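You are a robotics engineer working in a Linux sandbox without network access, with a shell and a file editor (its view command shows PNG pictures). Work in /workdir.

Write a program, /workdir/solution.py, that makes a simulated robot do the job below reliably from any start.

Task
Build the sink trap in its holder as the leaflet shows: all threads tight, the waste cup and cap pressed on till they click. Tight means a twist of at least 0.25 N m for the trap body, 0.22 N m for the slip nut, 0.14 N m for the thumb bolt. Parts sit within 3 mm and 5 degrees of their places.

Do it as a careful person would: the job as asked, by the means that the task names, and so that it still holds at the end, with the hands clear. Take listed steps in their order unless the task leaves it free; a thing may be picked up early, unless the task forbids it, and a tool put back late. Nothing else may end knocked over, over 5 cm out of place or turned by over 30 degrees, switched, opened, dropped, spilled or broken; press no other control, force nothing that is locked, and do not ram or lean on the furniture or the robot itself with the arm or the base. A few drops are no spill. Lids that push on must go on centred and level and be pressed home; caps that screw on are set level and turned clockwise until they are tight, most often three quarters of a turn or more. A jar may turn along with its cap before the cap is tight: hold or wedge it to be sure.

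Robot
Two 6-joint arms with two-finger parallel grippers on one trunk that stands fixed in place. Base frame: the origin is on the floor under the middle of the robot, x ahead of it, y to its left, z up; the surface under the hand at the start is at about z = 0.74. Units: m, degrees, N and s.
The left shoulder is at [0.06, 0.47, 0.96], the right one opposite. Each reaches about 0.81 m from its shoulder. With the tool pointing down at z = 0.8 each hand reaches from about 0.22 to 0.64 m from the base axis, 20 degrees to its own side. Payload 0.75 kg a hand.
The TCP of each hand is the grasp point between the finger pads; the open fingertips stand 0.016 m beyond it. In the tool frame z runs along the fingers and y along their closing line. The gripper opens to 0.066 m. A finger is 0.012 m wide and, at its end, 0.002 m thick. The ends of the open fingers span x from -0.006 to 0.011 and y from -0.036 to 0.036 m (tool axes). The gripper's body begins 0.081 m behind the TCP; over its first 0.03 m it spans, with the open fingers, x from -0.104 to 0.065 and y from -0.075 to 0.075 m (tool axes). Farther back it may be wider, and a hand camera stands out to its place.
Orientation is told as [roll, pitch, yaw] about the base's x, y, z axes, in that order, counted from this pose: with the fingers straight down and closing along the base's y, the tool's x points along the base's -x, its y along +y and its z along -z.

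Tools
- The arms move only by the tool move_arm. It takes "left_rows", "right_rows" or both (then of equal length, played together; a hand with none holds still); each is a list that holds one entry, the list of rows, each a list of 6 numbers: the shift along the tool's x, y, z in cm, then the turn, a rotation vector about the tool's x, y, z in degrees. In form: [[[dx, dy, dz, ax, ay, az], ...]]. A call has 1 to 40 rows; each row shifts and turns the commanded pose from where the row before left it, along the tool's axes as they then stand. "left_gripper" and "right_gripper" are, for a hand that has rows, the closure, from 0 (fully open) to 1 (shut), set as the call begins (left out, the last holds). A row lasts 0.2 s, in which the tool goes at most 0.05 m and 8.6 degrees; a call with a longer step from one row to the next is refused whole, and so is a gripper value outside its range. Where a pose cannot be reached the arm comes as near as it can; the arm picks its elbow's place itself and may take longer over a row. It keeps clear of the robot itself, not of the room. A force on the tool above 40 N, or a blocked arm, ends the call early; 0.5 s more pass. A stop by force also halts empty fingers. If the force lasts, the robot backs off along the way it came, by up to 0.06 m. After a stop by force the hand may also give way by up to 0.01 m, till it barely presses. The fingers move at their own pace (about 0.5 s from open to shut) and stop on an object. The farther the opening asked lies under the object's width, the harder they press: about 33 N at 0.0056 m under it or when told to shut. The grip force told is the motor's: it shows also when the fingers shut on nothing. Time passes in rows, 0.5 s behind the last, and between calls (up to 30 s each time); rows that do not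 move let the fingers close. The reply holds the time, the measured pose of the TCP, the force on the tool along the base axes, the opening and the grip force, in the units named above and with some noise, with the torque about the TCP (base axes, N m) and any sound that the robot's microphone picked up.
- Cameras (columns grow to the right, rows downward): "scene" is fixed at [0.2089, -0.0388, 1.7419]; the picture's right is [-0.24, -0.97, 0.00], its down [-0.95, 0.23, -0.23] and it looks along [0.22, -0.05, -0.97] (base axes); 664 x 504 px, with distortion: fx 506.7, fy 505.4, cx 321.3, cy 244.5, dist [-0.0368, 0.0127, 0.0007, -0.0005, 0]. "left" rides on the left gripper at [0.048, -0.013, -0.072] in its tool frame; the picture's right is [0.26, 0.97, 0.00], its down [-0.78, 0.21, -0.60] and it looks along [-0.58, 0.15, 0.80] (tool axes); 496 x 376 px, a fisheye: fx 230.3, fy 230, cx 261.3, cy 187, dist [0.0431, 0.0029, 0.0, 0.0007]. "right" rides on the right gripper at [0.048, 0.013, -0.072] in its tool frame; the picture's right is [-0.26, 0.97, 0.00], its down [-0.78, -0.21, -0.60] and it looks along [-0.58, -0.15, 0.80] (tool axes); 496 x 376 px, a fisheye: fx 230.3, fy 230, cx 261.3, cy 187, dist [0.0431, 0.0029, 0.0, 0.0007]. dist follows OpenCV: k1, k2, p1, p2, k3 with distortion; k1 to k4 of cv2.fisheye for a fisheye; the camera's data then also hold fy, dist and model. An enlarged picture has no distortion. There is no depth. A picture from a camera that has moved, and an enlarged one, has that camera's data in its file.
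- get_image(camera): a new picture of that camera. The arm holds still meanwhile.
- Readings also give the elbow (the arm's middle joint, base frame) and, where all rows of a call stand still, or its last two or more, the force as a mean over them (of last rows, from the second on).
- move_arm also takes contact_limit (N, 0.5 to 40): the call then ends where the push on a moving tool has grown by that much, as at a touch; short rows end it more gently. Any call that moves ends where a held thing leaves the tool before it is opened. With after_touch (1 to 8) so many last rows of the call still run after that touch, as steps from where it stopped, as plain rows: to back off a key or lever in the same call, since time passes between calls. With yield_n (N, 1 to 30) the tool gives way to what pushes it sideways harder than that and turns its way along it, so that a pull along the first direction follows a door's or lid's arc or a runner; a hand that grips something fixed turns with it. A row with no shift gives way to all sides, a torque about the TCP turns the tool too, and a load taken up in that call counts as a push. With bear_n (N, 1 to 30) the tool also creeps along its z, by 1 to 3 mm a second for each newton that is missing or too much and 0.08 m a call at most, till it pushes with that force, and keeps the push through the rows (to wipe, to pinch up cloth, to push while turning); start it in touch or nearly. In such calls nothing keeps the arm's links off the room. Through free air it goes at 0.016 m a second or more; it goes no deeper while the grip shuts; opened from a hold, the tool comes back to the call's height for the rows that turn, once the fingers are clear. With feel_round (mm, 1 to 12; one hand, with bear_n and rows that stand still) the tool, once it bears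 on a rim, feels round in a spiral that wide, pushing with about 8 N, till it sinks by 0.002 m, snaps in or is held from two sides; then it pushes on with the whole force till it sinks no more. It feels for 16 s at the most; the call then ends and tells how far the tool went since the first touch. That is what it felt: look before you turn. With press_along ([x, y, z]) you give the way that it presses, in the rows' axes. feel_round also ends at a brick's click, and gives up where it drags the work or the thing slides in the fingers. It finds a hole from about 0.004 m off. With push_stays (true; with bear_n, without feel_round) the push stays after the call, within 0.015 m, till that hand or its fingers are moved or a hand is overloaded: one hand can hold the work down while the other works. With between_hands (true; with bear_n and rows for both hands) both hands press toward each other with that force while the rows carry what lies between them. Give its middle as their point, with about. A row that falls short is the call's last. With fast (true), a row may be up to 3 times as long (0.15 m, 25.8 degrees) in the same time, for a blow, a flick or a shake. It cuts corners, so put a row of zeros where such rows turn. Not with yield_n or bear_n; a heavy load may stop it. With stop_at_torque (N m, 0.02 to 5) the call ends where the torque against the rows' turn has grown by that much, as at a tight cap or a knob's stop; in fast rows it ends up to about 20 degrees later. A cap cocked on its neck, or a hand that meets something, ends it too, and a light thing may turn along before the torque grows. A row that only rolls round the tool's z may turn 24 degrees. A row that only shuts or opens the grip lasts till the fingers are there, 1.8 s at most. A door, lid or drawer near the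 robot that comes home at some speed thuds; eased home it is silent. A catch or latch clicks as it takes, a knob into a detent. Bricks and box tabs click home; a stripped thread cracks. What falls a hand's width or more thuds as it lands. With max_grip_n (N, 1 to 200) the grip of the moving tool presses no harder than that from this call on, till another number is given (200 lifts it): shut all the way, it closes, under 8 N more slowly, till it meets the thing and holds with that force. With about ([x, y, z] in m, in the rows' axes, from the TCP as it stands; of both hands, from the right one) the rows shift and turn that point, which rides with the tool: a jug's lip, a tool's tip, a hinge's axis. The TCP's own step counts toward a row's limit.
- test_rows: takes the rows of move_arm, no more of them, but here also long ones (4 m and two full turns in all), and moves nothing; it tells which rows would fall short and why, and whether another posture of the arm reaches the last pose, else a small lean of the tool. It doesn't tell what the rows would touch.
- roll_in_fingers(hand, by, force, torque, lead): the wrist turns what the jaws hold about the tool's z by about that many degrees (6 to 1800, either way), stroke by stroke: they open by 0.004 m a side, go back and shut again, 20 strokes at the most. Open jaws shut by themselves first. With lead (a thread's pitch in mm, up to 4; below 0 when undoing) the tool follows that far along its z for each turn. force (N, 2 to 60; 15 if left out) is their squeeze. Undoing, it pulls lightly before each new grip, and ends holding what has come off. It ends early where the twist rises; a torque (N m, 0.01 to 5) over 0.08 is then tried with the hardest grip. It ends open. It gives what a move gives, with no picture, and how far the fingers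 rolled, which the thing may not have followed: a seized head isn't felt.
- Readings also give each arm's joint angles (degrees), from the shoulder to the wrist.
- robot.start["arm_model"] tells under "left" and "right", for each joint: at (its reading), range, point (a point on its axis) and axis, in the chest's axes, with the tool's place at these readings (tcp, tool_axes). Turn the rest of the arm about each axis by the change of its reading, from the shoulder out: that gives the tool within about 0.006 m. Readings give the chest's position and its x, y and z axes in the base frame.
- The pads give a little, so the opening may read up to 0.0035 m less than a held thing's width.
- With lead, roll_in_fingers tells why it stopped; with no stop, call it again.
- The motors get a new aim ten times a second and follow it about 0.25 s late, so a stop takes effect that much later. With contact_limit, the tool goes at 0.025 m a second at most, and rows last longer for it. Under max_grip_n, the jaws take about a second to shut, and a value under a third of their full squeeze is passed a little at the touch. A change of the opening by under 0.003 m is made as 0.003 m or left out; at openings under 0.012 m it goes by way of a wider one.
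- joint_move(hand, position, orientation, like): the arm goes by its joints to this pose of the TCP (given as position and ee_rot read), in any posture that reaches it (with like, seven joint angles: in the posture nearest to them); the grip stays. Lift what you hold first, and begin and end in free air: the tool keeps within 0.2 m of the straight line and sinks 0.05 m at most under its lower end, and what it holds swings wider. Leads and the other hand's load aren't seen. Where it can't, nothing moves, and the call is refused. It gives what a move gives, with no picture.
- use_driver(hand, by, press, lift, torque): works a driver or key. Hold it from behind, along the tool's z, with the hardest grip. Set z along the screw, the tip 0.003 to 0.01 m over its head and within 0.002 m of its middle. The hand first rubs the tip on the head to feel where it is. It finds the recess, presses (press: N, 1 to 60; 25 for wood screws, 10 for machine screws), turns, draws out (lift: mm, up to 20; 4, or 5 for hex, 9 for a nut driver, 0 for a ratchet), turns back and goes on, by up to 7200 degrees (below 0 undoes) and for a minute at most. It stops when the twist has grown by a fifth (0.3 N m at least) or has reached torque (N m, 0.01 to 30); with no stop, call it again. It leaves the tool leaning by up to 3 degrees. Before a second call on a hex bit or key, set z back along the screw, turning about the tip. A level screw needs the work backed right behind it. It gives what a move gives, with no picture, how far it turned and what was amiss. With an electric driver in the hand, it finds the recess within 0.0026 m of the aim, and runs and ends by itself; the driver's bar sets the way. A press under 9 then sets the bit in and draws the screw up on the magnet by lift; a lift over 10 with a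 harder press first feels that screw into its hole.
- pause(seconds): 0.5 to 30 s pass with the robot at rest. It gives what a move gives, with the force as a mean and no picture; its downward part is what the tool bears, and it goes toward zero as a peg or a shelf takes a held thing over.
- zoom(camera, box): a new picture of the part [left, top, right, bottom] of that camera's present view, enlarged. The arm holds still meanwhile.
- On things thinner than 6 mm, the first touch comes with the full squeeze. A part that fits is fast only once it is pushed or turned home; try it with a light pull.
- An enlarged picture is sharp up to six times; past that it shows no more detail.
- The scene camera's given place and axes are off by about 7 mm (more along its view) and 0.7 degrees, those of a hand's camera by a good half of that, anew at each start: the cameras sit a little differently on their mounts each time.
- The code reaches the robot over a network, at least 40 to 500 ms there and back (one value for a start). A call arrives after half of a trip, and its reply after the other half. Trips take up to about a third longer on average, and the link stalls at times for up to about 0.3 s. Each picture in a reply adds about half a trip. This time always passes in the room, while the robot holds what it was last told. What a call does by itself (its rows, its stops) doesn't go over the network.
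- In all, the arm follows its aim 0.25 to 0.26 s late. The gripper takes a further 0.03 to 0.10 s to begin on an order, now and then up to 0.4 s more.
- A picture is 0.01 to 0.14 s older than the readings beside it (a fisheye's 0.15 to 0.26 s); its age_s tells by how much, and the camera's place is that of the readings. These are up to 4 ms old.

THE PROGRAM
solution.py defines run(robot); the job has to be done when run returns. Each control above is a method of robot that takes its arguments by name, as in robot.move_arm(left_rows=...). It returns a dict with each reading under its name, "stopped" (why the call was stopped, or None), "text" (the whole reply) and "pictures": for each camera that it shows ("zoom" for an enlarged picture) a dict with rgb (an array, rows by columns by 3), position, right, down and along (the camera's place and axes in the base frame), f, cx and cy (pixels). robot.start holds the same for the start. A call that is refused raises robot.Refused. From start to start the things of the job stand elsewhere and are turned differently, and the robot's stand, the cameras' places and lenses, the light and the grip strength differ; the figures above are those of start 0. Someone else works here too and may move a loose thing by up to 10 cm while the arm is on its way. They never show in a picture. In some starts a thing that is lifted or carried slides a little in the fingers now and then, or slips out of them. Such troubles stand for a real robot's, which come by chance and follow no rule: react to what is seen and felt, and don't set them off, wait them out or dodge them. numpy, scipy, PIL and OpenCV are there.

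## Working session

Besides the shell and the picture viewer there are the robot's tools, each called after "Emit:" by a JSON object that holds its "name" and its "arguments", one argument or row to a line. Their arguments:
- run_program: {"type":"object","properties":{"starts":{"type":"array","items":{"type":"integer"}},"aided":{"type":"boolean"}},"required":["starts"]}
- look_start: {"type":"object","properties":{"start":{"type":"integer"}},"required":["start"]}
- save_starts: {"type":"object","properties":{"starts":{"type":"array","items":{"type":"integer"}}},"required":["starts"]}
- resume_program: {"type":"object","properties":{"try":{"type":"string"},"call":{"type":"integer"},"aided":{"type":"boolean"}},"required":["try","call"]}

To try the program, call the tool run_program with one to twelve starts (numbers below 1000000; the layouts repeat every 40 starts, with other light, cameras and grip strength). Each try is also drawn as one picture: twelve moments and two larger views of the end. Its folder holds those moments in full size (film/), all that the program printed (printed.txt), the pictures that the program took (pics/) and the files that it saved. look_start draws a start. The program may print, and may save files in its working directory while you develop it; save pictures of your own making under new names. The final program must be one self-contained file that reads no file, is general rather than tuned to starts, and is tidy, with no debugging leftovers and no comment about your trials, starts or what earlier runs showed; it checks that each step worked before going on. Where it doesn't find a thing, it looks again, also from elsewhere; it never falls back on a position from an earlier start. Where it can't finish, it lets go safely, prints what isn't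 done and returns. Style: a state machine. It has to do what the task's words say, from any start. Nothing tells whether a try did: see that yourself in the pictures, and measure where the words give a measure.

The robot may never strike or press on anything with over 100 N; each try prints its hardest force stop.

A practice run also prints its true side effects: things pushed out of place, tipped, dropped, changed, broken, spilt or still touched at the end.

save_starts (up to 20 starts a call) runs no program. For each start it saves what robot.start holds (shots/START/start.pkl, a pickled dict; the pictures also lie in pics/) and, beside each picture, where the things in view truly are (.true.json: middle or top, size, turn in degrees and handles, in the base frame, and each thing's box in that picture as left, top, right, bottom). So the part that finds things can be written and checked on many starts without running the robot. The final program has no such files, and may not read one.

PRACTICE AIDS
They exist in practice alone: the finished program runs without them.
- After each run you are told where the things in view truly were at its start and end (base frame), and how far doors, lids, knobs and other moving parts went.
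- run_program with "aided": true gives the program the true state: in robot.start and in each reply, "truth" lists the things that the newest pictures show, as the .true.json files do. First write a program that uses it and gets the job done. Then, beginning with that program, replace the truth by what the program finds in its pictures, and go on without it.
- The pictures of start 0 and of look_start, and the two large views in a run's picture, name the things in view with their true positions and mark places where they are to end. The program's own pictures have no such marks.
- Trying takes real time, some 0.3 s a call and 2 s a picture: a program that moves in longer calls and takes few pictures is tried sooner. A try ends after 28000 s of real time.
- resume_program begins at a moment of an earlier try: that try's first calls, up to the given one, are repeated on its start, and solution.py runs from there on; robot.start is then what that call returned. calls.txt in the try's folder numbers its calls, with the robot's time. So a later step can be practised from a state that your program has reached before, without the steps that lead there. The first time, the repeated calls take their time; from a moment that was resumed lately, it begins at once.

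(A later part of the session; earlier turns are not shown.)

```bash
cd /workdir && cat src/j_job.py
```

```text
# --------------------------------------------------------------------------------------------- job

MOST_SETBACKS = 9  # for one part


class Job:
    """The state machine. Each state is a method that returns the next one, or None at the end."""

    def __init__(self, robot):
        self.link, self.world = Link(robot), World()
        self.hands = Hands(self.link, self.world)
        self.planner = self.hands.planner
        self.todo, self.progress = list(STEPS), Progress()
        self.board_found = False
        self.pick = None
        self.arm = None  # the one that last worked at the trap and still looks at it

    @property
    def part(self):
        return self.todo[0]

    def run(self, state):
        while state:
            try:
                state = state()
            except (Setback, ValueError, cv2.error) as setback:
                print(f"{self.part.name if self.todo else 'at the end'}: {setback}")
                self.progress.setbacks += 1
                state = self.recover if self.progress.setbacks <= MOST_SETBACKS and self.todo else self.give_up

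    def prepare(self):
        """Takes both arms off the board, and finds how their cameras sit."""
        for arm in self.hands.arms:
            arm.jump(self.hands.parkings[arm.side][0])
            arm.calibrate()
        return self.survey

    def survey(self):
        """Finds the board, the holder, the leaflet and the loose parts with the scene camera."""
        world, area, first = self.world, self.search_area(), self.world.scene_mending is None
        for arm in self.hands.arms:
            if first:
                arm.travel([self.hands.parkings[arm.side][1]])
            else:
                self.hands.park(arm, out_of_sight=True)
        if not self.board_found:
            size = View.of(self.link.robot.start["pictures"]["scene"]).size
            world.board.pose = blue_board(self.link.zoom("scene", (0, 0, *size)))
        corners = np.array([(x, y, z) for z, x, y in product((0, 0.08), area[:, 0], area[::-1, 1])])
        view, self.board_found = stitched_view(self.link, apply(world.board.pose, corners)), False
        locate_board(view, world)
        self.board_found = True
        if first:
            world.holder.pose = world.board.pose
            locate_leaflet(view, world)
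        locate_holder(view, world)
        forget_moved(view, world)
        find_parts(view, world, self.unplaced(), area)
        world.sort_rings()
        if self.progress.setbacks % 3 == 2:  # the scene camera may be misled, so the hands' cameras get a turn
            world.loose.pop(self.part.name, None)
        return self.plan

    def search_area(self):
        return WORK_AREA + np.array([(-0.02, -0.08), (0.02, 0.08)]) * min(self.progress.searches, 2)

    def unplaced(self):
        elsewhere = [thing.name for thing in (*self.world.trap, *(arm.load for arm in self.hands.arms if arm.load))]
        return [part for part in self.todo if part.name not in elsewhere]

    def spot(self, arm, point, reach):
        """Looks for the part round a point with a hand's camera, and tells whether it is there."""
        near = np.clip(apply(inverse(self.world.board.pose), point)[:2] + [(-reach,), (reach,)], *self.search_area())
        find_parts(arm.picture(), self.world, [self.part], near, [arm.gripper()])
        return self.part.name in self.world.loose

    def search(self):
        """Looks for the part with the hands' cameras: where it was last seen, then all over the table."""
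        area, last = self.search_area(), self.world.last_loose.get(self.part.name)
        self.progress.searches += 1
        spots = grid(np.linspace(*area[:, 0], 5)[1::2], np.linspace(*area[:, 1], 9)[1::2])
        points = list(apply(self.world.board.pose, np.c_[RANDOM.normal(spots, 15 * MM), np.zeros(len(spots))]))
        for point in ([last.pose[:3, 3]] if last else []) + points:
            with suppress(Setback):
                if self.spot(self.hands.face(point, (0.14, 0.2, 0.26), self.hands.arms), point, 0.16):
                    return self.plan
        raise Setback("it is nowhere to be seen")

    def plan(self):
        """Decides how to go on with the part."""
        for arm in self.hands.arms:
            if not arm.has_bearings:
                self.hands.take_bearings(arm, 10 * MM * self.progress.setbacks)
        if self.pick and self.pick.arm.load:
            well_held = fit_load(self.pick.arm.picture(), self.pick.arm, self.world) > FAIR_FIT
            return self.insert if well_held and self.progress.setbacks % 2 and self.pick.rest is None else self.stage
        if self.part.name not in self.world.loose:
            return self.inspect
        self.pick = self.planner.pick(self.part, 1.5 * self.progress.setbacks, self.progress.stagings)
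        return self.take

    def take(self):
        """Homes in on the part, grips it and lifts it. If it lies otherwise than it seemed, plans anew."""
        part, pick, arm = self.part, self.pick, self.pick.arm
        thing, held = self.world.loose[part.name], inverse(pick.pose) @ pick.tool
        thing.pose, self.arm = pick.pose, None
        planned_cost = self.planner.cost_of(part, pick, pick.tool)
        self.hands.park(self.hands.other(arm))
        self.hands.go(arm, backed(pick.tool, STAND_OFF), opening=pick.grip.opening)
        for doubt, distance in (((8, 3), 28 * MM), ((3, 1.5), None)):
            if self.hands.look(arm, thing, doubt).quality([thing]) < FAIR_FIT:
                return self.look_around
            tool = spun_like(thing.pose, pick.pose) @ held
            cost = self.planner.cost_of(part, pick, tool)
            if (cost > planned_cost + 2 or norm((tool - pick.tool)[:3, 3]) > 15 * MM) and self.progress.replans < 3:
                self.progress.replans += 1
                arm.glide(backed(pick.tool, STAND_OFF))
                return self.plan
            if not np.isfinite(cost):
                raise Setback("the hand cannot get at it")
            if distance:
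                arm.glide(backed(tool, distance))
        self.hands.close_in(arm, tool)
        self.hands.lift(arm, thing, pick.grip)
        self.progress.replans = 0
        return self.insert if pick.rest is None else self.stage

    def look_around(self):
        """The part is not where it was. The scene camera gets the first try to find it, the hand's the next."""
        arm, point = self.pick.arm, self.world.loose.pop(self.part.name).pose[:3, 3]
        arm.glide(backed(self.pick.tool, STAND_OFF))
        self.progress.replans += 1
        if self.progress.setbacks and self.progress.replans < 6 and self.spot(arm, point, 0.08):
            return self.plan
        raise Setback("it is not where it was")

    def stage(self):
        """Puts the part down where it can be taken in a better way."""
        arm = self.pick.arm
        self.hands.park(self.hands.other(arm))
        self.hands.put_down(arm, self.part, self.planner.put_down(arm, self.part, self.pick.rest))
        self.progress.stagings += 1
        if self.progress.stagings > 3:
            raise Setback("it has been put down too often")
        return self.plan

    def insert(self):
        """Brings the part into the trap; a thread gets its first turn and a push fit its push."""
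        part, arm = self.part, self.pick.arm
        spins, costs = self.planner.entering_costs(arm, part, inverse(arm.load.pose)[None], arm.width, LEEWAY)
        if not np.isfinite(costs.min()):
            return self.stage
        self.hands.park(self.hands.other(arm))
        self.link.sounds.clear()
        self.hands.enter(arm, part, spins[costs.argmin()])
        level = part.seat if part.joining in ("set", "drop") else part.entry
        self.world.put_in_trap(part, level * MM, yaw_of(arm.carried().pose))
        arm.load, self.progress.turned = None, 0.0
        if part.joining == "screw":
            self.hands.start_thread(arm, part, self.progress)
        elif part.joining == "press":
            self.hands.press(arm, part, self.progress)
        self.hands.release(arm, self.pick.grip.opening)
        self.arm = arm
        return self.inspect

    def inspect(self):
        """Looks how the part sits in the trap, and decides what is left to do with it."""
        part, world, progress = self.part, self.world, self.progress
        was_put_in, arm, self.arm = world.in_trap(part), self.arm, None
        sits_right, pose = self.hands.examine(arm, part)
        if pose is None and not was_put_in:
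            return self.search
        hangs = part.joining == "drop" and pose is not None and not sits_right
        if hangs and progress.pokes < 2 and norm(apply(inverse(world.axis()), pose[:3, 3])[:2]) < 5 * MM:
            return self.centre
        if not (sits_right or progress.fast):
            world.take_from_trap(part)
            if pose is not None:
                world.note_loose(part, pose)
        if not (sits_right or (progress.fast and progress.setbacks > 1)):
            raise Setback("it is not seen to sit right")
        home = sits_right and pose[2, 3] - BOARD_TOP < (part.entry + part.seat) / 2 * MM
        if part.joining == "screw" and progress.tightenings < (1 if home else 2):
            return self.screw
        if part.joining == "press" and not (progress.clicked or (home and progress.pokes > 1)):
            return self.press
        return self.tick_off

    def screw(self):
        part, hands = self.part, self.hands
        if part.steadied:
            sweep, helper, held = self.planner.steadying(part)
            hands.park(sweep.arm)
            hands.steady(helper, held)
        else:
            sweep = self.planner.sweep(hands.arms, part, part.grips[0])
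            hands.park(hands.other(sweep.arm))
        tight = hands.tighten(part, sweep, self.progress)
        self.progress.tightenings += tight
        if part.steadied:
            hands.release(helper, FULL_OPENING)
            self.world.steadied = False
        if not tight:
            raise Setback("it does not get tight")
        self.arm = sweep.arm
        return self.inspect

    def press(self):
        self.arm = self.hands.poke(self.part, self.progress)
        if not self.progress.clicked:
            raise Setback("it does not click")
        return self.inspect

    def centre(self):
        self.world.put_in_trap(self.part, self.part.seat * MM, 0.0)
        self.progress.pokes += 1
        self.arm = self.hands.centre(self.part)
        return self.inspect

    def tick_off(self):
        """Notes that the part is in its place, and turns to the next one."""
        part, self.progress = self.todo.pop(0), Progress()
        self.world.put_in_trap(part, part.seat * MM, yaw_of(self.world.in_trap(part).pose))
        print(f"{part.name}: done")
        if not self.todo:
            return self.finish
        return self.plan if self.part.name in self.world.loose else self.survey

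    def recover(self):
        """Brings the hands into free air and begins again with a look at everything."""
        self.arm = None
        self.hands.get_clear()
        return self.survey

    def finish(self):
        for arm in self.hands.arms:
            self.hands.park(arm)
        print("The sink trap is built.")

    def give_up(self):
        """Puts down what a hand holds, gets clear and says what is left."""
        for action in (self.hands.get_clear, self.unload, *(partial(self.hands.park, arm) for arm in self.hands.arms)):
            with suppress(Setback, ValueError):
                action()
        print("Not done:", ", ".join(part.name for part in self.todo) or "taking the arms back")

    def unload(self):
        if self.pick and self.pick.arm.load:
            self.stage()


def run(robot):
    job = Job(robot)
    job.run(job.prepare)
```

```bash
cd /workdir && cat src/i_hands.py
```

```text
# ------------------------------------------------------------------------------------------- hands

EMPTY_WIDTH = 0.8 * MM
HOVER = 30  # mm over the trap's mouth at which a part arrives
NUDGES = np.array([(0, 0), (0, 0), (1.6, 0), (-1.6, 0), (0, 1.2), (0, -1.2), (3.2, 0), (-3.2, 0)]) * MM
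THREAD_PUSH = np.r_[0, 0, 0, -3 * UP]
TURN_STEP = 7 * DEG
PRESS_FORCES = (8, 14, 20, 24, 27)


@dataclass
class Progress:
    """What has happened so far to the part that is being put in."""
    setbacks: int = 0
    searches: int = 0
    replans: int = 0
    stagings: int = 0
    turned: float = 0.0
    tightenings: int = 0
    pokes: int = 0
    clicked: bool = False

    @property
    def fast(self):
        """Whether the part can no longer be lifted off the trap."""
        return self.clicked or self.turned > np.pi


class Hands:
    """The moves that the steps are made of."""

    def __init__(self, link, world):
        self.link, self.world = link, world
        self.arms = [Arm(link, side) for side in SHOULDERS]
        self.planner = Planner(world, self.arms)
        self.parkings = {arm.side: parking(arm, View.of(link.robot.start["pictures"]["scene"]).eye)
                         for arm in self.arms}

    # Getting about and looking

    def other(self, arm):
        return self.arms[1 - self.arms.index(arm)]

    def go(self, arm, tool, **grip):
        arm.travel(self.planner.route(arm, arm.solve(tool)), **grip)

    def park(self, arm, out_of_sight=False):
        posture = self.parkings[arm.side][out_of_sight]
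        if abs(arm.joints - posture).max() > 5 * DEG:
            arm.travel(self.planner.route(arm, posture))

    def look(self, arm, focus=None, doubt=()):
        return look(arm.picture(), arm, self.other(arm), self.world, focus, doubt)

    def look_at_trap(self, arm, focus=None, doubt=()):
        fit = self.look(arm, focus, doubt)
        if fit.quality([thing for thing in (self.world.holder, *self.world.trap) if thing is not focus]) < POOR_FIT:
            raise Setback("the trap is not where it was")
        return fit

    def face(self, point, distances, arms):
        """Brings one of the arms' cameras over a point, with the other arm out of the way. Gives that arm."""
        arm, tool = self.planner.viewpoint(point, distances, arms)
        self.park(self.other(arm))
        self.go(arm, tool, **({} if arm.load else {"opening": FULL_OPENING}))
        return arm

    def take_bearings(self, arm, scatter):
        """A first look at the holder and the board, from a safe distance."""
        point = self.world.holder.pose[:3, 3] + np.r_[RANDOM.normal(0, scatter, 2), 0]
        self.face(point + UP * (self.world.top_near(point) - point[2]) / 2, (0.13, 0.17, 0.21), [arm])
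        if not (arm.calibrated or arm.load):
            arm.calibrate()
        self.look_at_trap(arm)

    def release(self, arm, opening):
        arm.let_go(opening)
        arm.load = None
        arm.glide(self.planner.way_out(arm), free=False)

    def get_clear(self):
        """Opens the hands that carry nothing and draws them back from the work, the upper one first."""
        for arm in sorted(self.arms, key=lambda arm: -arm.pad[2]):
            if arm.load and arm.width > EMPTY_WIDTH:
                arm.glide(self.planner.way_out(arm), free=False)
            elif arm.load or arm.pad[2] < self.world.top_near(arm.pad) + 20 * MM:
                self.release(arm, min(arm.width + 16 * MM, FULL_OPENING))
        self.world.steadied = False

    def examine(self, arm, part):
        """Looks up to three times for the part in the trap; `arm` may be looking at it already.

        Gives whether it sits right, and its pose, which is None if it is not there.
        """
        world, known, seen = self.world, self.world.in_trap(part), None
        level, yaw = (world.levels[part.name], yaw_of(known.pose)) if known else (part.seat * MM, 0.0)
        try:
            for attempt, doubt in enumerate(((2, 1, 2), (5, 2, 4), (10, 4, 8))):
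                world.put_in_trap(part, level, yaw)
                thing = world.in_trap(part)
                if attempt or not arm:
                    point = part.middle(thing.pose)[:3, 3] + RANDOM.normal(0, 8 * MM, 3)
                    arm = self.face(point, (0.07, 0.1, 0.13), self.arms)
                fit = self.look_at_trap(arm, thing, doubt)
                if fit.quality([thing]) > (FAIR_FIT if known else GOOD_FIT):
                    seen = thing.pose
                    if part.sits_right(inverse(world.axis(but=thing)) @ seen, level):
                        known, yaw = thing, yaw_of(seen)
                        return True, seen
            return False, seen
        finally:
            world.take_from_trap(part)
            if known:
                world.put_in_trap(part, level, yaw)

    # Carrying

    def check_load(self, arm, view, least_fit=FAIR_FIT):
        if arm.width < EMPTY_WIDTH:
            raise Setback("it has left the fingers")
        if fit_load(view, arm, self.world) < least_fit:
            raise Setback("it does not sit in the fingers as it should")

    def close_in(self, arm, tool):
        """Brings the open fingers round what they are to hold."""
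        for _ in range(2):
            arm.settle(backed(tool, 12 * MM), 1.5 * MM, tries=3)
            arm.settle(tool, MM, tries=4, free=False)
            if arm.miss(tool) < 1.8 * MM:
                break

    def lift(self, arm, thing, grip):
        """Shuts the fingers on a loose part and lifts it."""
        arm.squeeze(0, rows=5)
        width = arm.width
        if not grip.holds(width):
            self.release(arm, grip.opening)
            del self.world.loose[thing.name]
            raise Setback(f"the fingers closed to {width / MM:.0f} mm on it")
        arm.load = Thing(thing.name, thing.shape, inverse(arm.tool) @ self.world.loose.pop(thing.name).pose)
        arm.glide(self.planner.way_out(arm))
        self.check_load(arm, arm.picture())

    def put_down(self, arm, part, rest):
        self.go(arm, raised(rest, 35 * MM) @ inverse(arm.load.pose))
        for height in (12 * MM, -0.5 * MM):
            view = arm.picture()
            with suppress(Setback):
                look(view, arm, self.other(arm), self.world)
            self.check_load(arm, view, least_fit=0)
            arm.settle(raised(rest, height) @ inverse(arm.load.pose), 1.2 * MM, tries=3, free=height > 0)
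        self.world.note_loose(part, self.world.rested(part, arm.carried().pose, 15))
        self.release(arm, min(arm.width + 16 * MM, FULL_OPENING))

    def align(self, arm, goal, tolerance):
        """Moves and looks in turn till the load is seen to be at its goal, which each look renews."""
        for _ in range(3):
            arm.settle(goal(), tolerance, tries=3)
            self.check_load(arm, self.look_at_trap(arm).view)
            if arm.miss(goal()) < 2 * tolerance:
                break
        arm.settle(goal(), tolerance, tries=4)

    def sinks_to(self, arm, tool):
        """Lowers the load, and tells whether it got there."""
        for _ in range(3):
            arm.glide(tool, step=4 * MM, free=False)
            if arm.pad[2] - apply(tool, PAD)[2] < 2.7 * MM:
                return True
        return False

    def enter(self, arm, part, spin):
        """Brings the load over the trap and lowers it as far as it goes without force.

        Where it catches, it is tried again with a nudge along or across the hand's heading.
        """
        def tool(level, nudge=(0, 0)):
            pose = self.world.axis() @ shift(z=level * MM) @ rz(spin) @ inverse(arm.load.pose)
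            return shift(*(nudge[0] * np.cross(pose[:3, 1], UP) + nudge[1] * pose[:3, 1])) @ pose

        self.go(arm, tool(part.mouth + HOVER))
        self.align(arm, partial(tool, part.mouth + HOVER), 4 * MM)
        for nudge in NUDGES:
            self.align(arm, partial(tool, part.mouth + 12), 1.5 * MM)
            self.align(arm, partial(tool, part.mouth + 4, nudge), 0.7 * MM)
            levels = np.arange(part.mouth - 5, part.entry + 1.5, -12)
            if all(self.sinks_to(arm, tool(level, nudge)) for level in levels):
                self.sinks_to(arm, tool(part.entry, nudge))
                return
        raise Setback("it does not go in")

    # Pressing and screwing

    def press(self, arm, part, progress):
        """Pushes down harder and harder till the part clicks or the fingers slide."""
        height = arm.pad[2]
        for force in PRESS_FORCES:
            arm.push_down(force)
            progress.clicked = any("snap" in sound or "click" in sound for sound in self.link.sounds)
            if progress.clicked:
                self.world.put_in_trap(part, part.seat * MM, 0.0)
            if progress.clicked or height - arm.pad[2] > 9 * MM:
                break

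    def reach_in(self, arm, tool, opening):
        """Brings the fingers to a pose on the trap, which each look renews."""
        self.go(arm, backed(tool(), STAND_OFF), opening=opening)
        self.look_at_trap(arm)
        arm.glide(backed(tool(), 28 * MM))
        self.look_at_trap(arm)
        self.close_in(arm, tool())

    def poke(self, part, progress):
        """Presses a part that sits loosely in the trap home with the fingertips."""
        def tool():
            return self.world.axis() @ shift(z=part.entry * MM + 4 * MM) @ held

        ways = [(arm, held) for arm in self.arms for held in grasps(part, part.poke)]
        costs = [self.planner.entering_costs(arm, part, held[None], part.poke.width * MM) for arm, held in ways]
        best = np.argmin([cost.min() for _, cost in costs])
        (arm, held), (spins, cost) = ways[best], costs[best]
        held = rz(spins[cost.argmin()]) @ held
        self.park(self.other(arm))
        self.reach_in(arm, tool, part.poke.width * MM)
        arm.glide(raised(tool(), -6 * MM), free=False)
        self.press(arm, part, progress)
        progress.pokes += 1
        arm.send([arm.aim_for(arm.joints)] * 3)
        arm.glide(raised(tool(), 8 * MM), free=False)
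        self.release(arm, FULL_OPENING)
        return arm

    def centre(self, part):
        """Shuts the fingers gently round a ring that hangs askew, from three sides, so that it drops into place."""
        def tool(turn=0.0):
            held = part.poke.tool(sweep.start - turn, sweep.pitch, sweep.flip)
            return self.world.axis() @ shift(z=part.seat * MM) @ held

        sweep = self.planner.sweep(self.arms, part, part.poke)
        arm = sweep.arm
        self.park(self.other(arm))
        self.reach_in(arm, tool, FULL_OPENING)
        for turn in np.linspace(0, min(sweep.span, np.pi / 2), 3):
            arm.settle(tool(turn), 1.2 * MM, tries=3, free=False)
            arm.squeeze(0, force=8, rows=6)
            arm.let_go(FULL_OPENING)
        self.release(arm, FULL_OPENING)
        return arm

    def start_thread(self, arm, part, progress):
        """Gives the part that the fingers hold on its thread a first turn."""
        axis, turns = self.world.axis(), np.arange(6) * TURN_STEP
        arm.push_down(3)
        path = arm.solve(axis @ rz(-turns) @ inverse(axis) @ arm.tool)
        reach = np.cumprod(np.isfinite(strain(path[1:]))).sum()
        arm.follow(path[:reach + 1], wrench=THREAD_PUSH)
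        self.run_down(part, progress, turns[reach])

    def steady(self, arm, held):
        """Takes hold of the waste cup, so that it cannot turn."""
        self.reach_in(arm, lambda: self.world.axis() @ held, FULL_OPENING)
        arm.squeeze(0, rows=5)
        self.world.steadied = True
        if not PARTS["waste cup"].grips[1].holds(arm.width):
            raise Setback("the helping hand has no hold on the waste cup")

    def run_down(self, part, progress, turn):
        """Notes that a part went farther down its thread."""
        progress.turned += turn
        share = min(progress.turned / (part.turns * 2 * np.pi), 1)
        yaw = yaw_of(self.world.in_trap(part).pose) - turn
        self.world.put_in_trap(part, (part.entry + (part.seat - part.entry) * share) * MM, yaw)

    def tighten(self, part, sweep, progress):
        """Turns a part clockwise, stroke by stroke, and tells whether its twist has grown well beyond tight.

        The joints' friction shows in the twist, so a first stroke with open fingers learns it at each heading.
        While the thread runs free the grip is so light that it would slip; near the end the hand turns by steps.
        """
        arm, grip = sweep.arm, part.grips[0]
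        turns = np.linspace(0, sweep.span, int(sweep.span / TURN_STEP) + 2)
        every, end, twists = list(range(1, len(turns))), part.turns * 2 * np.pi, []

        def tool(turn=0.0):
            level = self.world.axis() @ shift(z=self.world.levels[part.name])
            return level @ grip.tool(sweep.start - turn, sweep.pitch, sweep.flip)

        def stroke(stops, height=0.0):
            """Turns the hand from stop to stop, and yields each with the twist felt there."""
            path = arm.solve(raised(tool(turns), height))
            for last, stop in zip((0, *stops), stops):
                arm.follow(path[last + 1:stop + 1], wrench=THREAD_PUSH)
                yield stop, arm.twist_felt

        self.reach_in(arm, lambda: raised(tool(), 5 * MM), grip.opening)
        friction, stop = dict(stroke(every, 5 * MM)), every[-1]
        for count in range(int((max(end - progress.turned, end / 2) + 4 * np.pi) / sweep.span)):
            arm.follow(arm.solve(raised(tool(turns[stop - 1::-1]), 2 * MM)))
            if count % 2 == 0:
                self.look_at_trap(arm, self.world.in_trap(part), (0.2, 0.4, 1.0))
            arm.settle(tool(), 1.2 * MM, tries=3, free=False)
            stepping = progress.turned + sweep.span > end or sum(twists[-1:]) > 0.6 * part.tight
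            arm.squeeze(0, 200 if stepping else 3 * part.tight / grip.width / MM, rows=5)
            if not grip.holds(arm.width):
                raise Setback(f"the fingers closed to {arm.width / MM:.0f} mm on it")
            for stop, twist in stroke(every if stepping else every[-1:]):
                twists.append(twist - friction[stop])
                if is_tight(twists, part.tight):
                    break
            arm.let_go(grip.opening)
            self.run_down(part, progress, turns[stop])
            if is_tight(twists, part.tight):
                break
        self.release(arm, grip.opening)
        return is_tight(twists, part.tight)


def is_tight(twists, tight):
    """Whether the twist has gone well beyond tight, or has stayed high while the hardest grip slips.

    It is read with the hand at rest, when it has eased from its peak.
    """
    bars = {1: max(tight + 0.12, 0.3), 3: tight + 0.07, 8: tight + 0.02, 36: 0.7 * tight}
    return any(len(twists) >= count and np.mean(twists[-count:]) > least for count, least in bars.items())
```

```bash
cd /workdir && cat src/e_parts.py; grep -v "^ *look\|^ *fit" runs/039_start217/out.txt | cut -c1-200 | head -150; cat /tmp/survey_all.txt | grep -c . ; grep MISSING /tmp/survey_all.txt | head
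```

```text
# ------------------------------------------------------------------------------------------- parts

FROM_THE_TOP = (8, 20, 28, 36, 44, 52, 60, 68)  # angles between the fingers and the part's axis
FROM_THE_SIDE = (80, 90, 100)
FROM_THE_FOOT = (112, 124, 136, 148)


@dataclass(frozen=True)
class Grip:
    """The pad's height on the part's axis, the width that the fingers read there, and how they may come."""
    height: float
    width: float
    pitches: tuple = FROM_THE_TOP
    aside: float = 0.0

    @property
    def opening(self):
        return min((self.width + (14 if self.aside else 18)) * MM, FULL_OPENING)

    def holds(self, width):
        return abs(width - self.width * MM) < min(3.5, 0.7 * self.width) * MM

    def tool(self, heading, pitch, flip=0.0):
        """The tool's pose in the part's frame."""
        return rz(heading) @ shift(0, self.aside * MM, self.height * MM) @ hand_pose(0.0, pitch, flip)


@dataclass(eq=False)
class Part:
    """One step of the leaflet. Heights are those of the part's foot above the board."""
    name: str
    shape: Shape
    colour: str
    joining: str  # set down, dropped over a neck, pressed or screwed
    mouth: float  # where it first meets the trap on its way down
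    entry: float  # how far down it goes without force
    seat: float  # where it ends
    grips: tuple
    sides: int = 0  # in how many turns about its axis it is alike; 0 if round
    reversible: bool = False  # whether it looks the same upside down
    lying: tuple = ()  # the rolls at which it can lie on its side
    stands: bool = True
    most_tilt: float = 7.0  # that it may seem to have in the trap
    turns: float = 0.0
    tight: float = 0.0  # N m
    steadied: bool = False  # whether the other hand must keep the part below from turning along
    poke: Grip = None  # how the fingers push it home, or a ring to the middle, without holding it

    @property
    def height(self):
        return self.shape.bounds[1][2]

    def middle(self, pose):
        return pose @ shift(z=self.height / 2)

    def sits_right(self, pose, level):
        """For its pose on the trap's axis. A thin ring may hang on its way, since the next part takes it down."""
        x, y, z = apply(pose, self.height * UP) - self.height * UP
        highest = max(level + (4 if self.turns else 2.5) * MM, (self.mouth - 2) * MM if self.height < 10 * MM else 0)
        return np.hypot(x, y) < (5 if self.turns else 3) * MM and tilt_of(pose) < self.most_tilt * DEG and z < highest

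    def rivals(self, pose):
        """Nearby poses that a fit may have missed: spun if the part is not round, leaning if it is flat."""
        if self.sides:
            steps = np.arange(7, 180 / self.sides, 7) * DEG
            return pose @ rz(np.c_[steps, -steps].ravel())
        ways = circle(6 if self.height < 18 * MM else 0)
        return self.middle(pose) @ rz(ways) @ ry(4 * DEG) @ rz(-ways) @ shift(z=-self.height / 2)

    def alike(self, pose):
        """The poses that are as good as this one."""
        return pose @ rz(circle(self.sides or 24))


WALL_GRIPS = (Grip(6, 2.4, aside=26.5), Grip(6, 2.4, aside=-26.5))
STEPS = (
    Part("sediment cup", SEDIMENT_CUP, "pale", "set", 28, 10, 10,
         (Grip(52.2, 47), Grip(30, 55, FROM_THE_SIDE + FROM_THE_FOOT)), sides=4),
    Part("lower sealing ring", SEALING_RING, "black", "drop", 66, 67, 54, WALL_GRIPS,
         reversible=True, poke=Grip(8, 56)),
    Part("trap body", TRAP_BODY, "pale", "screw", 66, 66, 58.5,
         (Grip(64.2, 38.5), Grip(5, 55.5, FROM_THE_SIDE + FROM_THE_FOOT)), sides=1,
         lying=(77, -77), turns=3.01, tight=0.25),
    Part("dip tube", DIP_TUBE, "pale", "set", 126, 91, 91,
         (Grip(82, 31), Grip(47.5, 31, FROM_THE_SIDE)), reversible=True, lying=(0,)),
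    Part("red washer", RED_WASHER, "red", "set", 186, 126, 126, (Grip(7.5, 39),), reversible=True),
    Part("slip nut", SLIP_NUT, "pale", "screw", 186, 125, 117,
         (Grip(12.7, 47.6), Grip(7.3, 47.6, FROM_THE_FOOT)), turns=3.05, tight=0.22),
    Part("waste cup", WASTE_CUP, "pale", "press", 186, 175, 171.5,
         (Grip(30.7, 55.3), Grip(26, 55.3, FROM_THE_SIDE + FROM_THE_FOOT)), poke=Grip(44, 46.5)),
    Part("upper sealing ring", SEALING_RING, "black", "drop", 212.5, 213.5, 209.4, WALL_GRIPS,
         reversible=True, most_tilt=1.8, poke=Grip(-1, 56)),
    Part("waste strainer", STRAINER, "pale", "set", 212.5, 199, 199, (Grip(17.7, 58),), most_tilt=1.8),
    Part("thumb bolt", THUMB_BOLT, "gold", "screw", 203, 194, 189.2,
         (Grip(36.7, 18.5), Grip(26, 18.5, FROM_THE_SIDE + FROM_THE_FOOT)),
         lying=(0,), stands=False, turns=4.75, tight=0.14, steadied=True),
    Part("waste cap", WASTE_CAP, "pale", "press", 231, 224, 222, (Grip(9.2, 41),), poke=Grip(19.5, 8)),
)
PARTS = {part.name: part for part in STEPS}


class World:
    """Where the board, the holder, the parts that are in the trap and the loose ones are believed to be."""

    def __init__(self):
        self.board = Thing("board", BOARD, np.eye(4))
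        self.holder = Thing("holder", HOLDER, np.eye(4))
        self.leaflet = Thing("leaflet", LEAFLET, np.eye(4))
        self.trap = []
        self.levels = {}  # the height above the board of each part in the trap
        self.loose, self.last_loose = {}, {}
        self.scene_mending = None  # the motion from the scene camera's told pose to its true one
        self.steadied = False  # whether a hand holds the trap

    def fittings(self):
        return Thing("fittings", BOARD_FITTINGS, self.board.pose)

    def obstacles(self, but=()):
        things = [Thing("stand", ROBOT_STAND, np.eye(4)), Thing("post", BOLT_POST, self.board.pose @ BOLT_POST_PLACE),
                  self.leaflet, self.holder, *self.trap, *self.loose.values()]
        return [thing for thing in things if thing.name not in [other.name for other in but]]

    def top_near(self, point):
        """The height of the highest thing under a hand that is at this point."""
        skins = [apply(thing.pose, thing.shape.skin) for thing in (*self.trap, *self.loose.values())]
        return max(skin[norm((skin - point)[:, :2]) < 50 * MM, 2].max(initial=BOARD_TOP + 10 * MM)
                   for skin in skins + [point[None] - UP])

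    def ground_level(self, points, inset=0.0, fittings=True):
        """The height of what lies under each point: the table, the board, the holder or the board's fittings."""
        level = np.full(len(points), TABLE_TOP)
        for thing in [self.board, self.holder] + [self.fittings()] * fittings:
            x, y, _ = apply(inverse(thing.pose), points).T
            for (x0, x1), (y0, y1), (_, top) in thing.shape.boxes:
                over = (x > x0 + inset) & (x < x1 - inset) & (y > y0 + inset) & (y < y1 - inset)
                level[over] = np.maximum(level[over], BOARD_TOP + top)
        return level

    def rested(self, part, pose, level_within=4):
        """The pose made level if it nearly is, and lowered or raised till the part touches the ground."""
        middle = part.middle(pose)[:3, 3]
        if middle[2] > BOARD_TOP + 58 * MM:
            return pose
        lean = tilt_of(pose) - np.round(tilt_of(pose) / (np.pi / 2)) * np.pi / 2
        if abs(lean) < level_within * DEG:
            pose = twisted(pose, np.r_[unit(np.cross(pose[:3, 2], UP)) * lean, 0, 0, 0], middle)
        skin = apply(pose, part.shape.skin)
        return raised(pose, (self.ground_level(skin, 0.5 * MM, fittings=part.joining == "drop") - skin[:, 2]).max())

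    def axis(self, but=None):
        """The trap's axis at the board's level, as its highest rigid part gives it, turned like the holder."""
        rigid = [thing for thing in self.trap if PARTS[thing.name].height > 10 * MM and thing is not but]
        if not rigid:
            return self.holder.pose
        top = max(rigid, key=lambda thing: self.levels[thing.name] + PARTS[thing.name].height)
        return top.pose @ shift(z=-self.levels[top.name]) @ rz(yaw_of(self.holder.pose) - yaw_of(top.pose))

    def note_loose(self, part, pose):
        self.loose[part.name] = self.last_loose[part.name] = Thing(part.name, part.shape, pose)

    def foot_first(self, part, pose):
        """Of two ends that look alike, the foot is the one nearer to where the part last stood, or to the board."""
        before, ends = self.last_loose.get(part.name, self.board).pose, np.outer((0, part.height), UP)
        poses = [pose] + [pose @ shift(z=part.height) @ rx(np.pi)] * part.reversible
        return min(poses, key=lambda one: norm(apply(one, ends) - apply(before, ends)).sum())

    def sort_rings(self):
        """Of two loose rings, the left one is to go in first."""
        rings = [thing for thing in self.loose.values() if thing.shape is SEALING_RING]
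        if len(rings) == 2:
            right, left = sorted((ring.pose for ring in rings), key=lambda pose: pose[1, 3])
            self.loose["lower sealing ring"].pose, self.loose["upper sealing ring"].pose = left, right

    def put_in_trap(self, part, level, yaw):
        self.take_from_trap(part)
        axis = self.axis()
        self.trap.append(Thing(part.name, part.shape, axis @ shift(z=level) @ rz(yaw - yaw_of(axis))))
        self.levels[part.name] = level

    def take_from_trap(self, part):
        self.trap = [thing for thing in self.trap if thing.name != part.name]

    def in_trap(self, part):
        return next((thing for thing in self.trap if thing.name == part.name), None)

    def straighten(self):
        """Stands the trap upright on its foot, as it does when left alone."""
        if self.trap and not self.steadied:
            foot = np.clip(apply(inverse(self.holder.pose), self.trap[0].pose[:3, 3]), -1.5 * MM, 1.5 * MM)
            x, y, _ = apply(self.holder.pose, foot)
            for thing in self.trap:
                thing.pose = shift(x, y, BOARD_TOP + self.levels[thing.name]) @ rz(yaw_of(thing.pose))


prepare [sediment cup] call 0 t0.0 real 0 cpu 0
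survey [sediment cup] call 4 t3.7 real 15 cpu 1
    travel#5 l 1 to[  9.  -9. 106.  -2.  73.  10.] off[-0.1 -0.1  0.1  0.1  0.1 -0.1]
    travel#6 r 1 to[ -9.  -9. 106.   2.  73. -10.] off[-0.1 -0.2  0.1  0.2 -0.2 -0.3]
    sediment cup err[ 0.2  0.6  0. ] tilt 1/0
    lower sealing ring err[ 0.   0.6  0.3] tilt 0/0
    trap body err[ 0.2  0.6 -0.8] tilt 90/90
    dip tube err[ 0.4  0.8  0.6] tilt 0/0
    red washer err[-0.7 -0.6  6.3] tilt 18/18
    slip nut err[ 0.4  1.7 -0.8] tilt 11/11
    waste cup err[ 0.3  0.5  0.7] tilt 0/0
    upper sealing ring err[ 0.2  0.5  0.4] tilt 0/0
    waste strainer err[ 0.5  0.3  0.5] tilt 0/0
    thumb bolt err[-0.   0.8 -0.4] tilt 90/90
    waste cap err[ 0.2  0.3 -0.1] tilt 0/0
plan [sediment cup] call 16 t7.4 real 87 cpu 26
    travel#17 l 1 to[-44.  42.  67. -29.  52.  61.] off[ 0.1 -0.1  0.4 -0.1 -0.  -0. ]
    travel#19 l 1 to[  9.  -9. 106.  -2.  73.  10.] off[-0.2 -0.4  0.1  0.  -0.2 -0. ]
    travel#20 r 1 to[ 63.  27.  94. -38.  50.  86.] off[ 0.1  0.5 -0.4  0.1  0.2 -0.1]
  pick left 36 cost 0.0 at [ 493.5   49.6  748. ] tilt 1 
take [sediment cup] call 21 t51.0 real 155 cpu 27
    travel#22 r 1 to[ -9.  -9. 106.   2.  73. -10.] off[ 0.  -0.5  0.7 -0.1 -0.2  0.2]
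    travel#23 l 1 to[-56.  44.  68.  35.  60. -90.] off[ 0.1  0.   0.1 -0.2 -0.1  0.2]
    glide#25 z74.9 [-0.2  1.2 -0.5] 0.3° F[-2.9  4.9 -0.5]
    glide#27 z59.8 [-0.9  0.9 -2.6] 0.2° F[ 0.7 -2.2  0.3]
    glide#28 z61.4 [ 0.4 -0.1 -1. ] 0.3° F[ 2.1 -3.2  0.9]
    glide#29 z50.9 [ 0.1 -0.3 -1.9] 0.3° F[-0.1 -1.5  0.1]
    squeeze#30 w45.9 gf33.5
    glide#31 z83.2 [-0.9  0.3 -7.5] 0.8° F[ 2.9 -2.8 -0.4]
   load5 q0.82 w45.9 [ 0.5  0.   0.7] [ 0.1 -0.8  0.6] err[-0.7 -0.1  0.2] tilt 0/1
insert [sediment cup] call 32 t74.9 real 215 cpu 28
    travel#33 l 2 to[-48.  46.  61. -26.  39.  37.] off[-0.1  0.5 -0.4  0.2  0.3  0.2]
   load6 q0.84 w45.9 [-0.1 -0.1 -0.2] [ 0.1  0.  -0.1] err[ 0.2  0.1  1. ] tilt 0/1
    glide#35 z89.9 [-0.3 -0.2 -1.1] 0.2° F[-0.1  1.3 -1. ]
   load7 q0.84 w45.9 [ 0.5  0.   0.6] [ 0.  0. -0.] err[-0.1 -0.4  0.6] tilt 0/1
    glide#37 z81.7 [-1.6 -0.3 -1.3] 0.3° F[-0.1 -0.9 -0.1]
    glide#38 z86.0 [ 2.1 -1.1  3. ] 0.4° F[-1.   0.7 -0.5]
    glide#39 z85.6 [ 1.  -1.5  2.6] 0.3° F[-1.5  1.8 -0.9]
   load8 q0.85 w45.9 [-0.2 -0.  -0.4] [-0. -0. -0.] err[-0.6 -0.5  1.1] tilt 0/1
    glide#41 z83.0 [ 0.3  0.5  0.1] 0.2° F[ 1.7 -1.3  0.7]
   load9 q0.84 w45.9 [ 0.  -0.   0.1] [-0.  0. -0.] err[ 0.1 -0.3  0.4] tilt 0/1
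    glide#43 z81.7 [-0.1  0.8 -1.3] 0.3° F[ 1.5 -1.9  0.2]
    glide#44 z81.9 [ 0.3 -0.1 -1.1] 0.2° F[ 3.4 -3.9 -0.1]
    glide#45 z81.2 [-1.1  0.4 -1.8] 0.3° F[ 0.   0.3 -0.2]
   load10 q0.84 w45.9 [-0. -0. -0.] [-0.  0. -0.] err[ 0.1 -0.3  0.6] tilt 0/0
    glide#47 z81.9 [-1.3  0.3 -1. ] 0.2° F[-4.8  3.3 -1.3]
    glide#48 z81.9 [ 0.4  0.8 -1. ] 0.4° F[ 1.4 -1.7 -0.1]
    glide#49 z80.9 [-0.4  0.6 -2. ] 0.3° F[-2.2  2.9 -0.6]
    glide#50 z83.1 [ 0.6 -0.3  0.1] 0.2° F[-2.   3.3 -0.5]
    glide#51 z74.1 [-0.2 -0.1  0.2] 0.1° F[ 0.9 -0.2 -0.3]
    glide#52 z61.7 [ 0.  -0.6  0.7] 0.2° F[-0.5 -0.8  0.1]
    glide#54 z106.0 [ 0.4  0.4 -5.9] 0.5° F[ 3.  -3.8 -0.3]
inspect [sediment cup] call 54 t108.7 real 308 cpu 30
  sits True [  0.    0.1  10.6] level 10.0 tilt 0.3
tick_off [sediment cup] call 55 t108.7 real 312 cpu 30
## sediment cup: done
plan [lower sealing ring] call 55 t108.7 real 312 cpu 30
  pick left 36 cost 0.0 at [ 398.5   50.8  755.4] tilt 0 
take [lower sealing ring] call 55 t108.7 real 312 cpu 30
    travel#56 l 1 to[ -66.   42.   80.   35.   67. -115.] off[-0.  -0.1 -0.2 -0.1  0.1  0.1]
    glide#58 z36.4 [-0.4  0.3  0.7] 0.4° F[-0.5  1.   0.2]
    glide#60 z22.6 [-0.5  0.2 -0.3] 0.3° F[-0.5  2.7  0.7]
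    glide#61 z12.9 [-0.2 -1.6 -0.2] 0.3° F[ 0.5 -1.6 -0.2]
    glide#62 z12.4 [ 0.3  0.5 -0.7] 0.2° F[ 0.   0.4 -1.1]
    squeeze#63 w2.8 gf32.9
    glide#64 z41.1 [-0.5 -0.7 -4.4] 0.3° F[ 0.6 -1.2 -0.7]
   load14 q0.85 w2.8 [ 2.6 -0.1 -0.4] [ 0.8 -0.2 -2.3] err[ 0.3  0.5 -0.2] tilt 2/2
insert [lower sealing ring] call 65 t129.6 real 350 cpu 31
    travel#66 l 2 to[-55.  46.  64.  18.  36. -32.] off[ 0.1 -0.  -0.1 -0.3 -0.1  0.1]
   load15 q0.88 w2.8 [ 0.3  0.2 -0.1] [ 0.   0.  -0.2] err[ 0.2  0.1  0.3] tilt 0/0
    glide#68 z83.6 [-0.4 -0.1  0.3] 0.2° F[ 0.3 -1.5 -0.1]
   load16 q0.88 w2.8 [ 0.1  0.  -0.1] [-0.1 -0.  -0. ] err[ 0.8  0.2  0.4] tilt 0/0
    glide#70 z74.6 [-0.5  1.2 -0.8] 0.2° F[ 1.8 -3.1  0.7]
    glide#71 z75.7 [-0.4  0.8  0.3] 0.2° F[ 1.4 -2.2 -0.1]
    glide#72 z76.0 [-0.8  0.   0.6] 0.2° F[ 2.1 -2.7  0.1]
   load17 q0.88 w2.8 [ 0.2  0.  -0.2] [-0.1 -0.  -0. ] err[ 0.1  0.9  0.5] tilt 0/0
    glide#74 z76.0 [ 0.8  1.3  0.6] 0.3° F[-2.2  3.9  0. ]
    glide#75 z74.1 [ 0.7  0.7 -1.3] 0.2° F[-0.9  1.5 -0.5]
    glide#76 z74.0 [-0.2 -0.2 -1.3] 0.1° F[ 0.  -0.7 -0.5]
    glide#77 z70.0 [-0.6  1.  -2.3] 0.2° F[ 1.4 -2.2 -1. ]
    glide#79 z117.9 [ 0.4 -0.4 -3.5] 0.4° F[ 2.2 -2.2 -0.2]
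inspect [lower sealing ring] call 79 t152.3 real 408 cpu 32
  sits True [-0.7 -0.4 54.5] level 54.0 tilt 0.3
tick_off [lower sealing ring] call 80 t152.3 real 411 cpu 33
## lower sealing ring: done
plan [trap body] call 80 t152.3 real 411 cpu 33
  pick left 100 cost 7.2 at [ 476.7  174.7  776.1] tilt 90 rest [ 344.2  160.1  776.4] 90
take [trap body] call 80 t152.3 real 421 cpu 40
    travel#81 l 1 to[-24.  26.  98. -27.  40.  -2.] off[-0.   0.5 -0.5  0.1  0.2 -0.1]
    glide#83 z50.7 [ 1.4 -0.3 -0.9] 0.2° F[ 1.9 -0.8 -0.5]
    glide#85 z35.8 [-0.1 -0.4 -0.4] 0.2° F[-0.3  0.1 -0.1]
    glide#86 z25.4 [ 0.2 -0.4  0.2] 0.3° F[ 0.3 -0.5 -0.1]
    squeeze#87 w56.4 gf32.5
    glide#88 z64.7 [ 0.2  0.5 -4.1] 0.6° F[ 0.3 -1.3 -1.5]
   load21 q0.76 w56.4 [-3.9  2.9 -5.1] [-0.7 -1.2 -3. ] err[ 0.2  0.1  5.5] tilt 90/90
stage [trap body] call 89 t175.4 real 468 cpu 42
## trap body: there is no place to put it down
recover [trap body] call 89 t175.4 real 473 cpu 47
    glide#90 z71.2 [-0.2  0.8 -3.5] 0.5° F[-1.   0.8 -1.8]
survey [trap body] call 90 t182.0 real 485 cpu 47
    travel#91 l 1 to[  9.  -9. 106.  -2.  73.  10.] off[-0.3  0.3 -0.2  0.1 -0.  -0.2]
    trap body MISSING
    dip tube err[ 0.4  0.8  0.6] tilt 0/0
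    red washer err[-0.8 -0.6  6.3] tilt 18/18
    slip nut err[ 0.3  1.8 -0.8] tilt 11/11
    waste cup err[ 0.3  0.6  0.7] tilt 0/0
    upper sealing ring err[ 0.2  0.6  0.4] tilt 0/0
    waste strainer err[ 0.5  0.4  0.5] tilt 0/0
    thumb bolt err[-1.1 -0.1 -0.4] tilt 90/90
    waste cap err[ 0.2  0.4 -0.1] tilt 0/0
plan [trap body] call 100 t186.0 real 512 cpu 49
   load22 q0.84 w56.4 [-1.1 -0.1 -1.1] [ 0.5 -0.  -0.8] err[ 1.3 -2.1  4.9] tilt 94/94
stage [trap body] call 101 t186.0 real 517 cpu 50
## trap body: there is no place to put it down
recover [trap body] call 101 t186.0 real 522 cpu 54
    glide#102 z280.3 [ 0.6  1.   1.9] 0.3° F[ 1.1  0.2 -1.4]
survey [trap body] call 102 t195.3 real 531 cpu 54
    trap body MISSING
    dip tube err[ 0.3  0.8  0.6] tilt 0/0
    red washer err[-0.8 -0.6  6.3] tilt 18/18
    slip nut err[ 0.3  1.7 -0.8] tilt 11/11
    waste cup err[ 0.3  0.5  0.7] tilt 0/0
    upper sealing ring err[ 0.2  0.5  0.4] tilt 0/0
    waste strainer err[ 0.5  0.4  0.5] tilt 0/0
    thumb bolt err[-1.1 -0.2 -0.4] tilt 90/90
    waste cap err[ 0.2  0.4 -0.1] tilt 0/0
plan [trap body] call 111 t195.3 real 550 cpu 56
   load23 q0.83 w56.4 [ 0.6 -0.  -0.1] [-0.  0.  0.] err[ 0.8 -3.   3.7] tilt 94/94
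stage [trap body] call 112 t195.3 real 555 cpu 56
## trap body: there is no place to put it down
recover [trap body] call 112 t195.3 real 560 cpu 60
    glide#113 z291.1 [ 1.1  1.3  0.7] 0.3° F[ 0.4  0.4 -2.2]
survey [trap body] call 113 t204.4 real 569 cpu 60
    trap body MISSING
    dip tube err[ 0.3  0.8  0.6] tilt 0/0
    red washer err[-0.8 -0.6  6.3] tilt 18/18
    slip nut err[ 0.2  1.8 -0.8] tilt 11/11
    waste cup err[ 0.3  0.5  0.7] tilt 0/0
    upper sealing ring err[ 0.2  0.5  0.4] tilt 0/0
    waste strainer err[ 0.5  0.4  0.5] tilt 0/0
    thumb bolt err[-1.1 -0.2 -0.4] tilt 90/90
    waste cap err[ 0.2  0.4 -0.1] tilt 0/0
plan [trap body] call 122 t204.4 real 590 cpu 63
   load24 q0.83 w56.4 [ 0.6  0.1 -0.1] [ 0. -0. -0.] err[ 0.8 -2.5  3.4] tilt 94/94
stage [trap body] call 123 t204.4 real 595 cpu 63
## trap body: there is no place to put it down
recover [trap body] call 123 t204.4 real 605 cpu 69
    glide#124 z302.1 [ 0.6  1.5  1.1] 0.3° F[ 0.5  0.9  0. ]
survey [trap body] call 124 t216.4 real 616 cpu 69
    travel#125 l 1 to[  9.  -9. 106.  -2.  73.  10.] off[ 0.3 -0.1 -0.2  0.  -0.1  0.2]
26
031_start48 1.7+20.1s worst 1.4 again -0.00 [ 0.02 -0.01]  upper sealing ring [ -0. 250.   0.] tilt 0/0; MISSING waste cap;
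```

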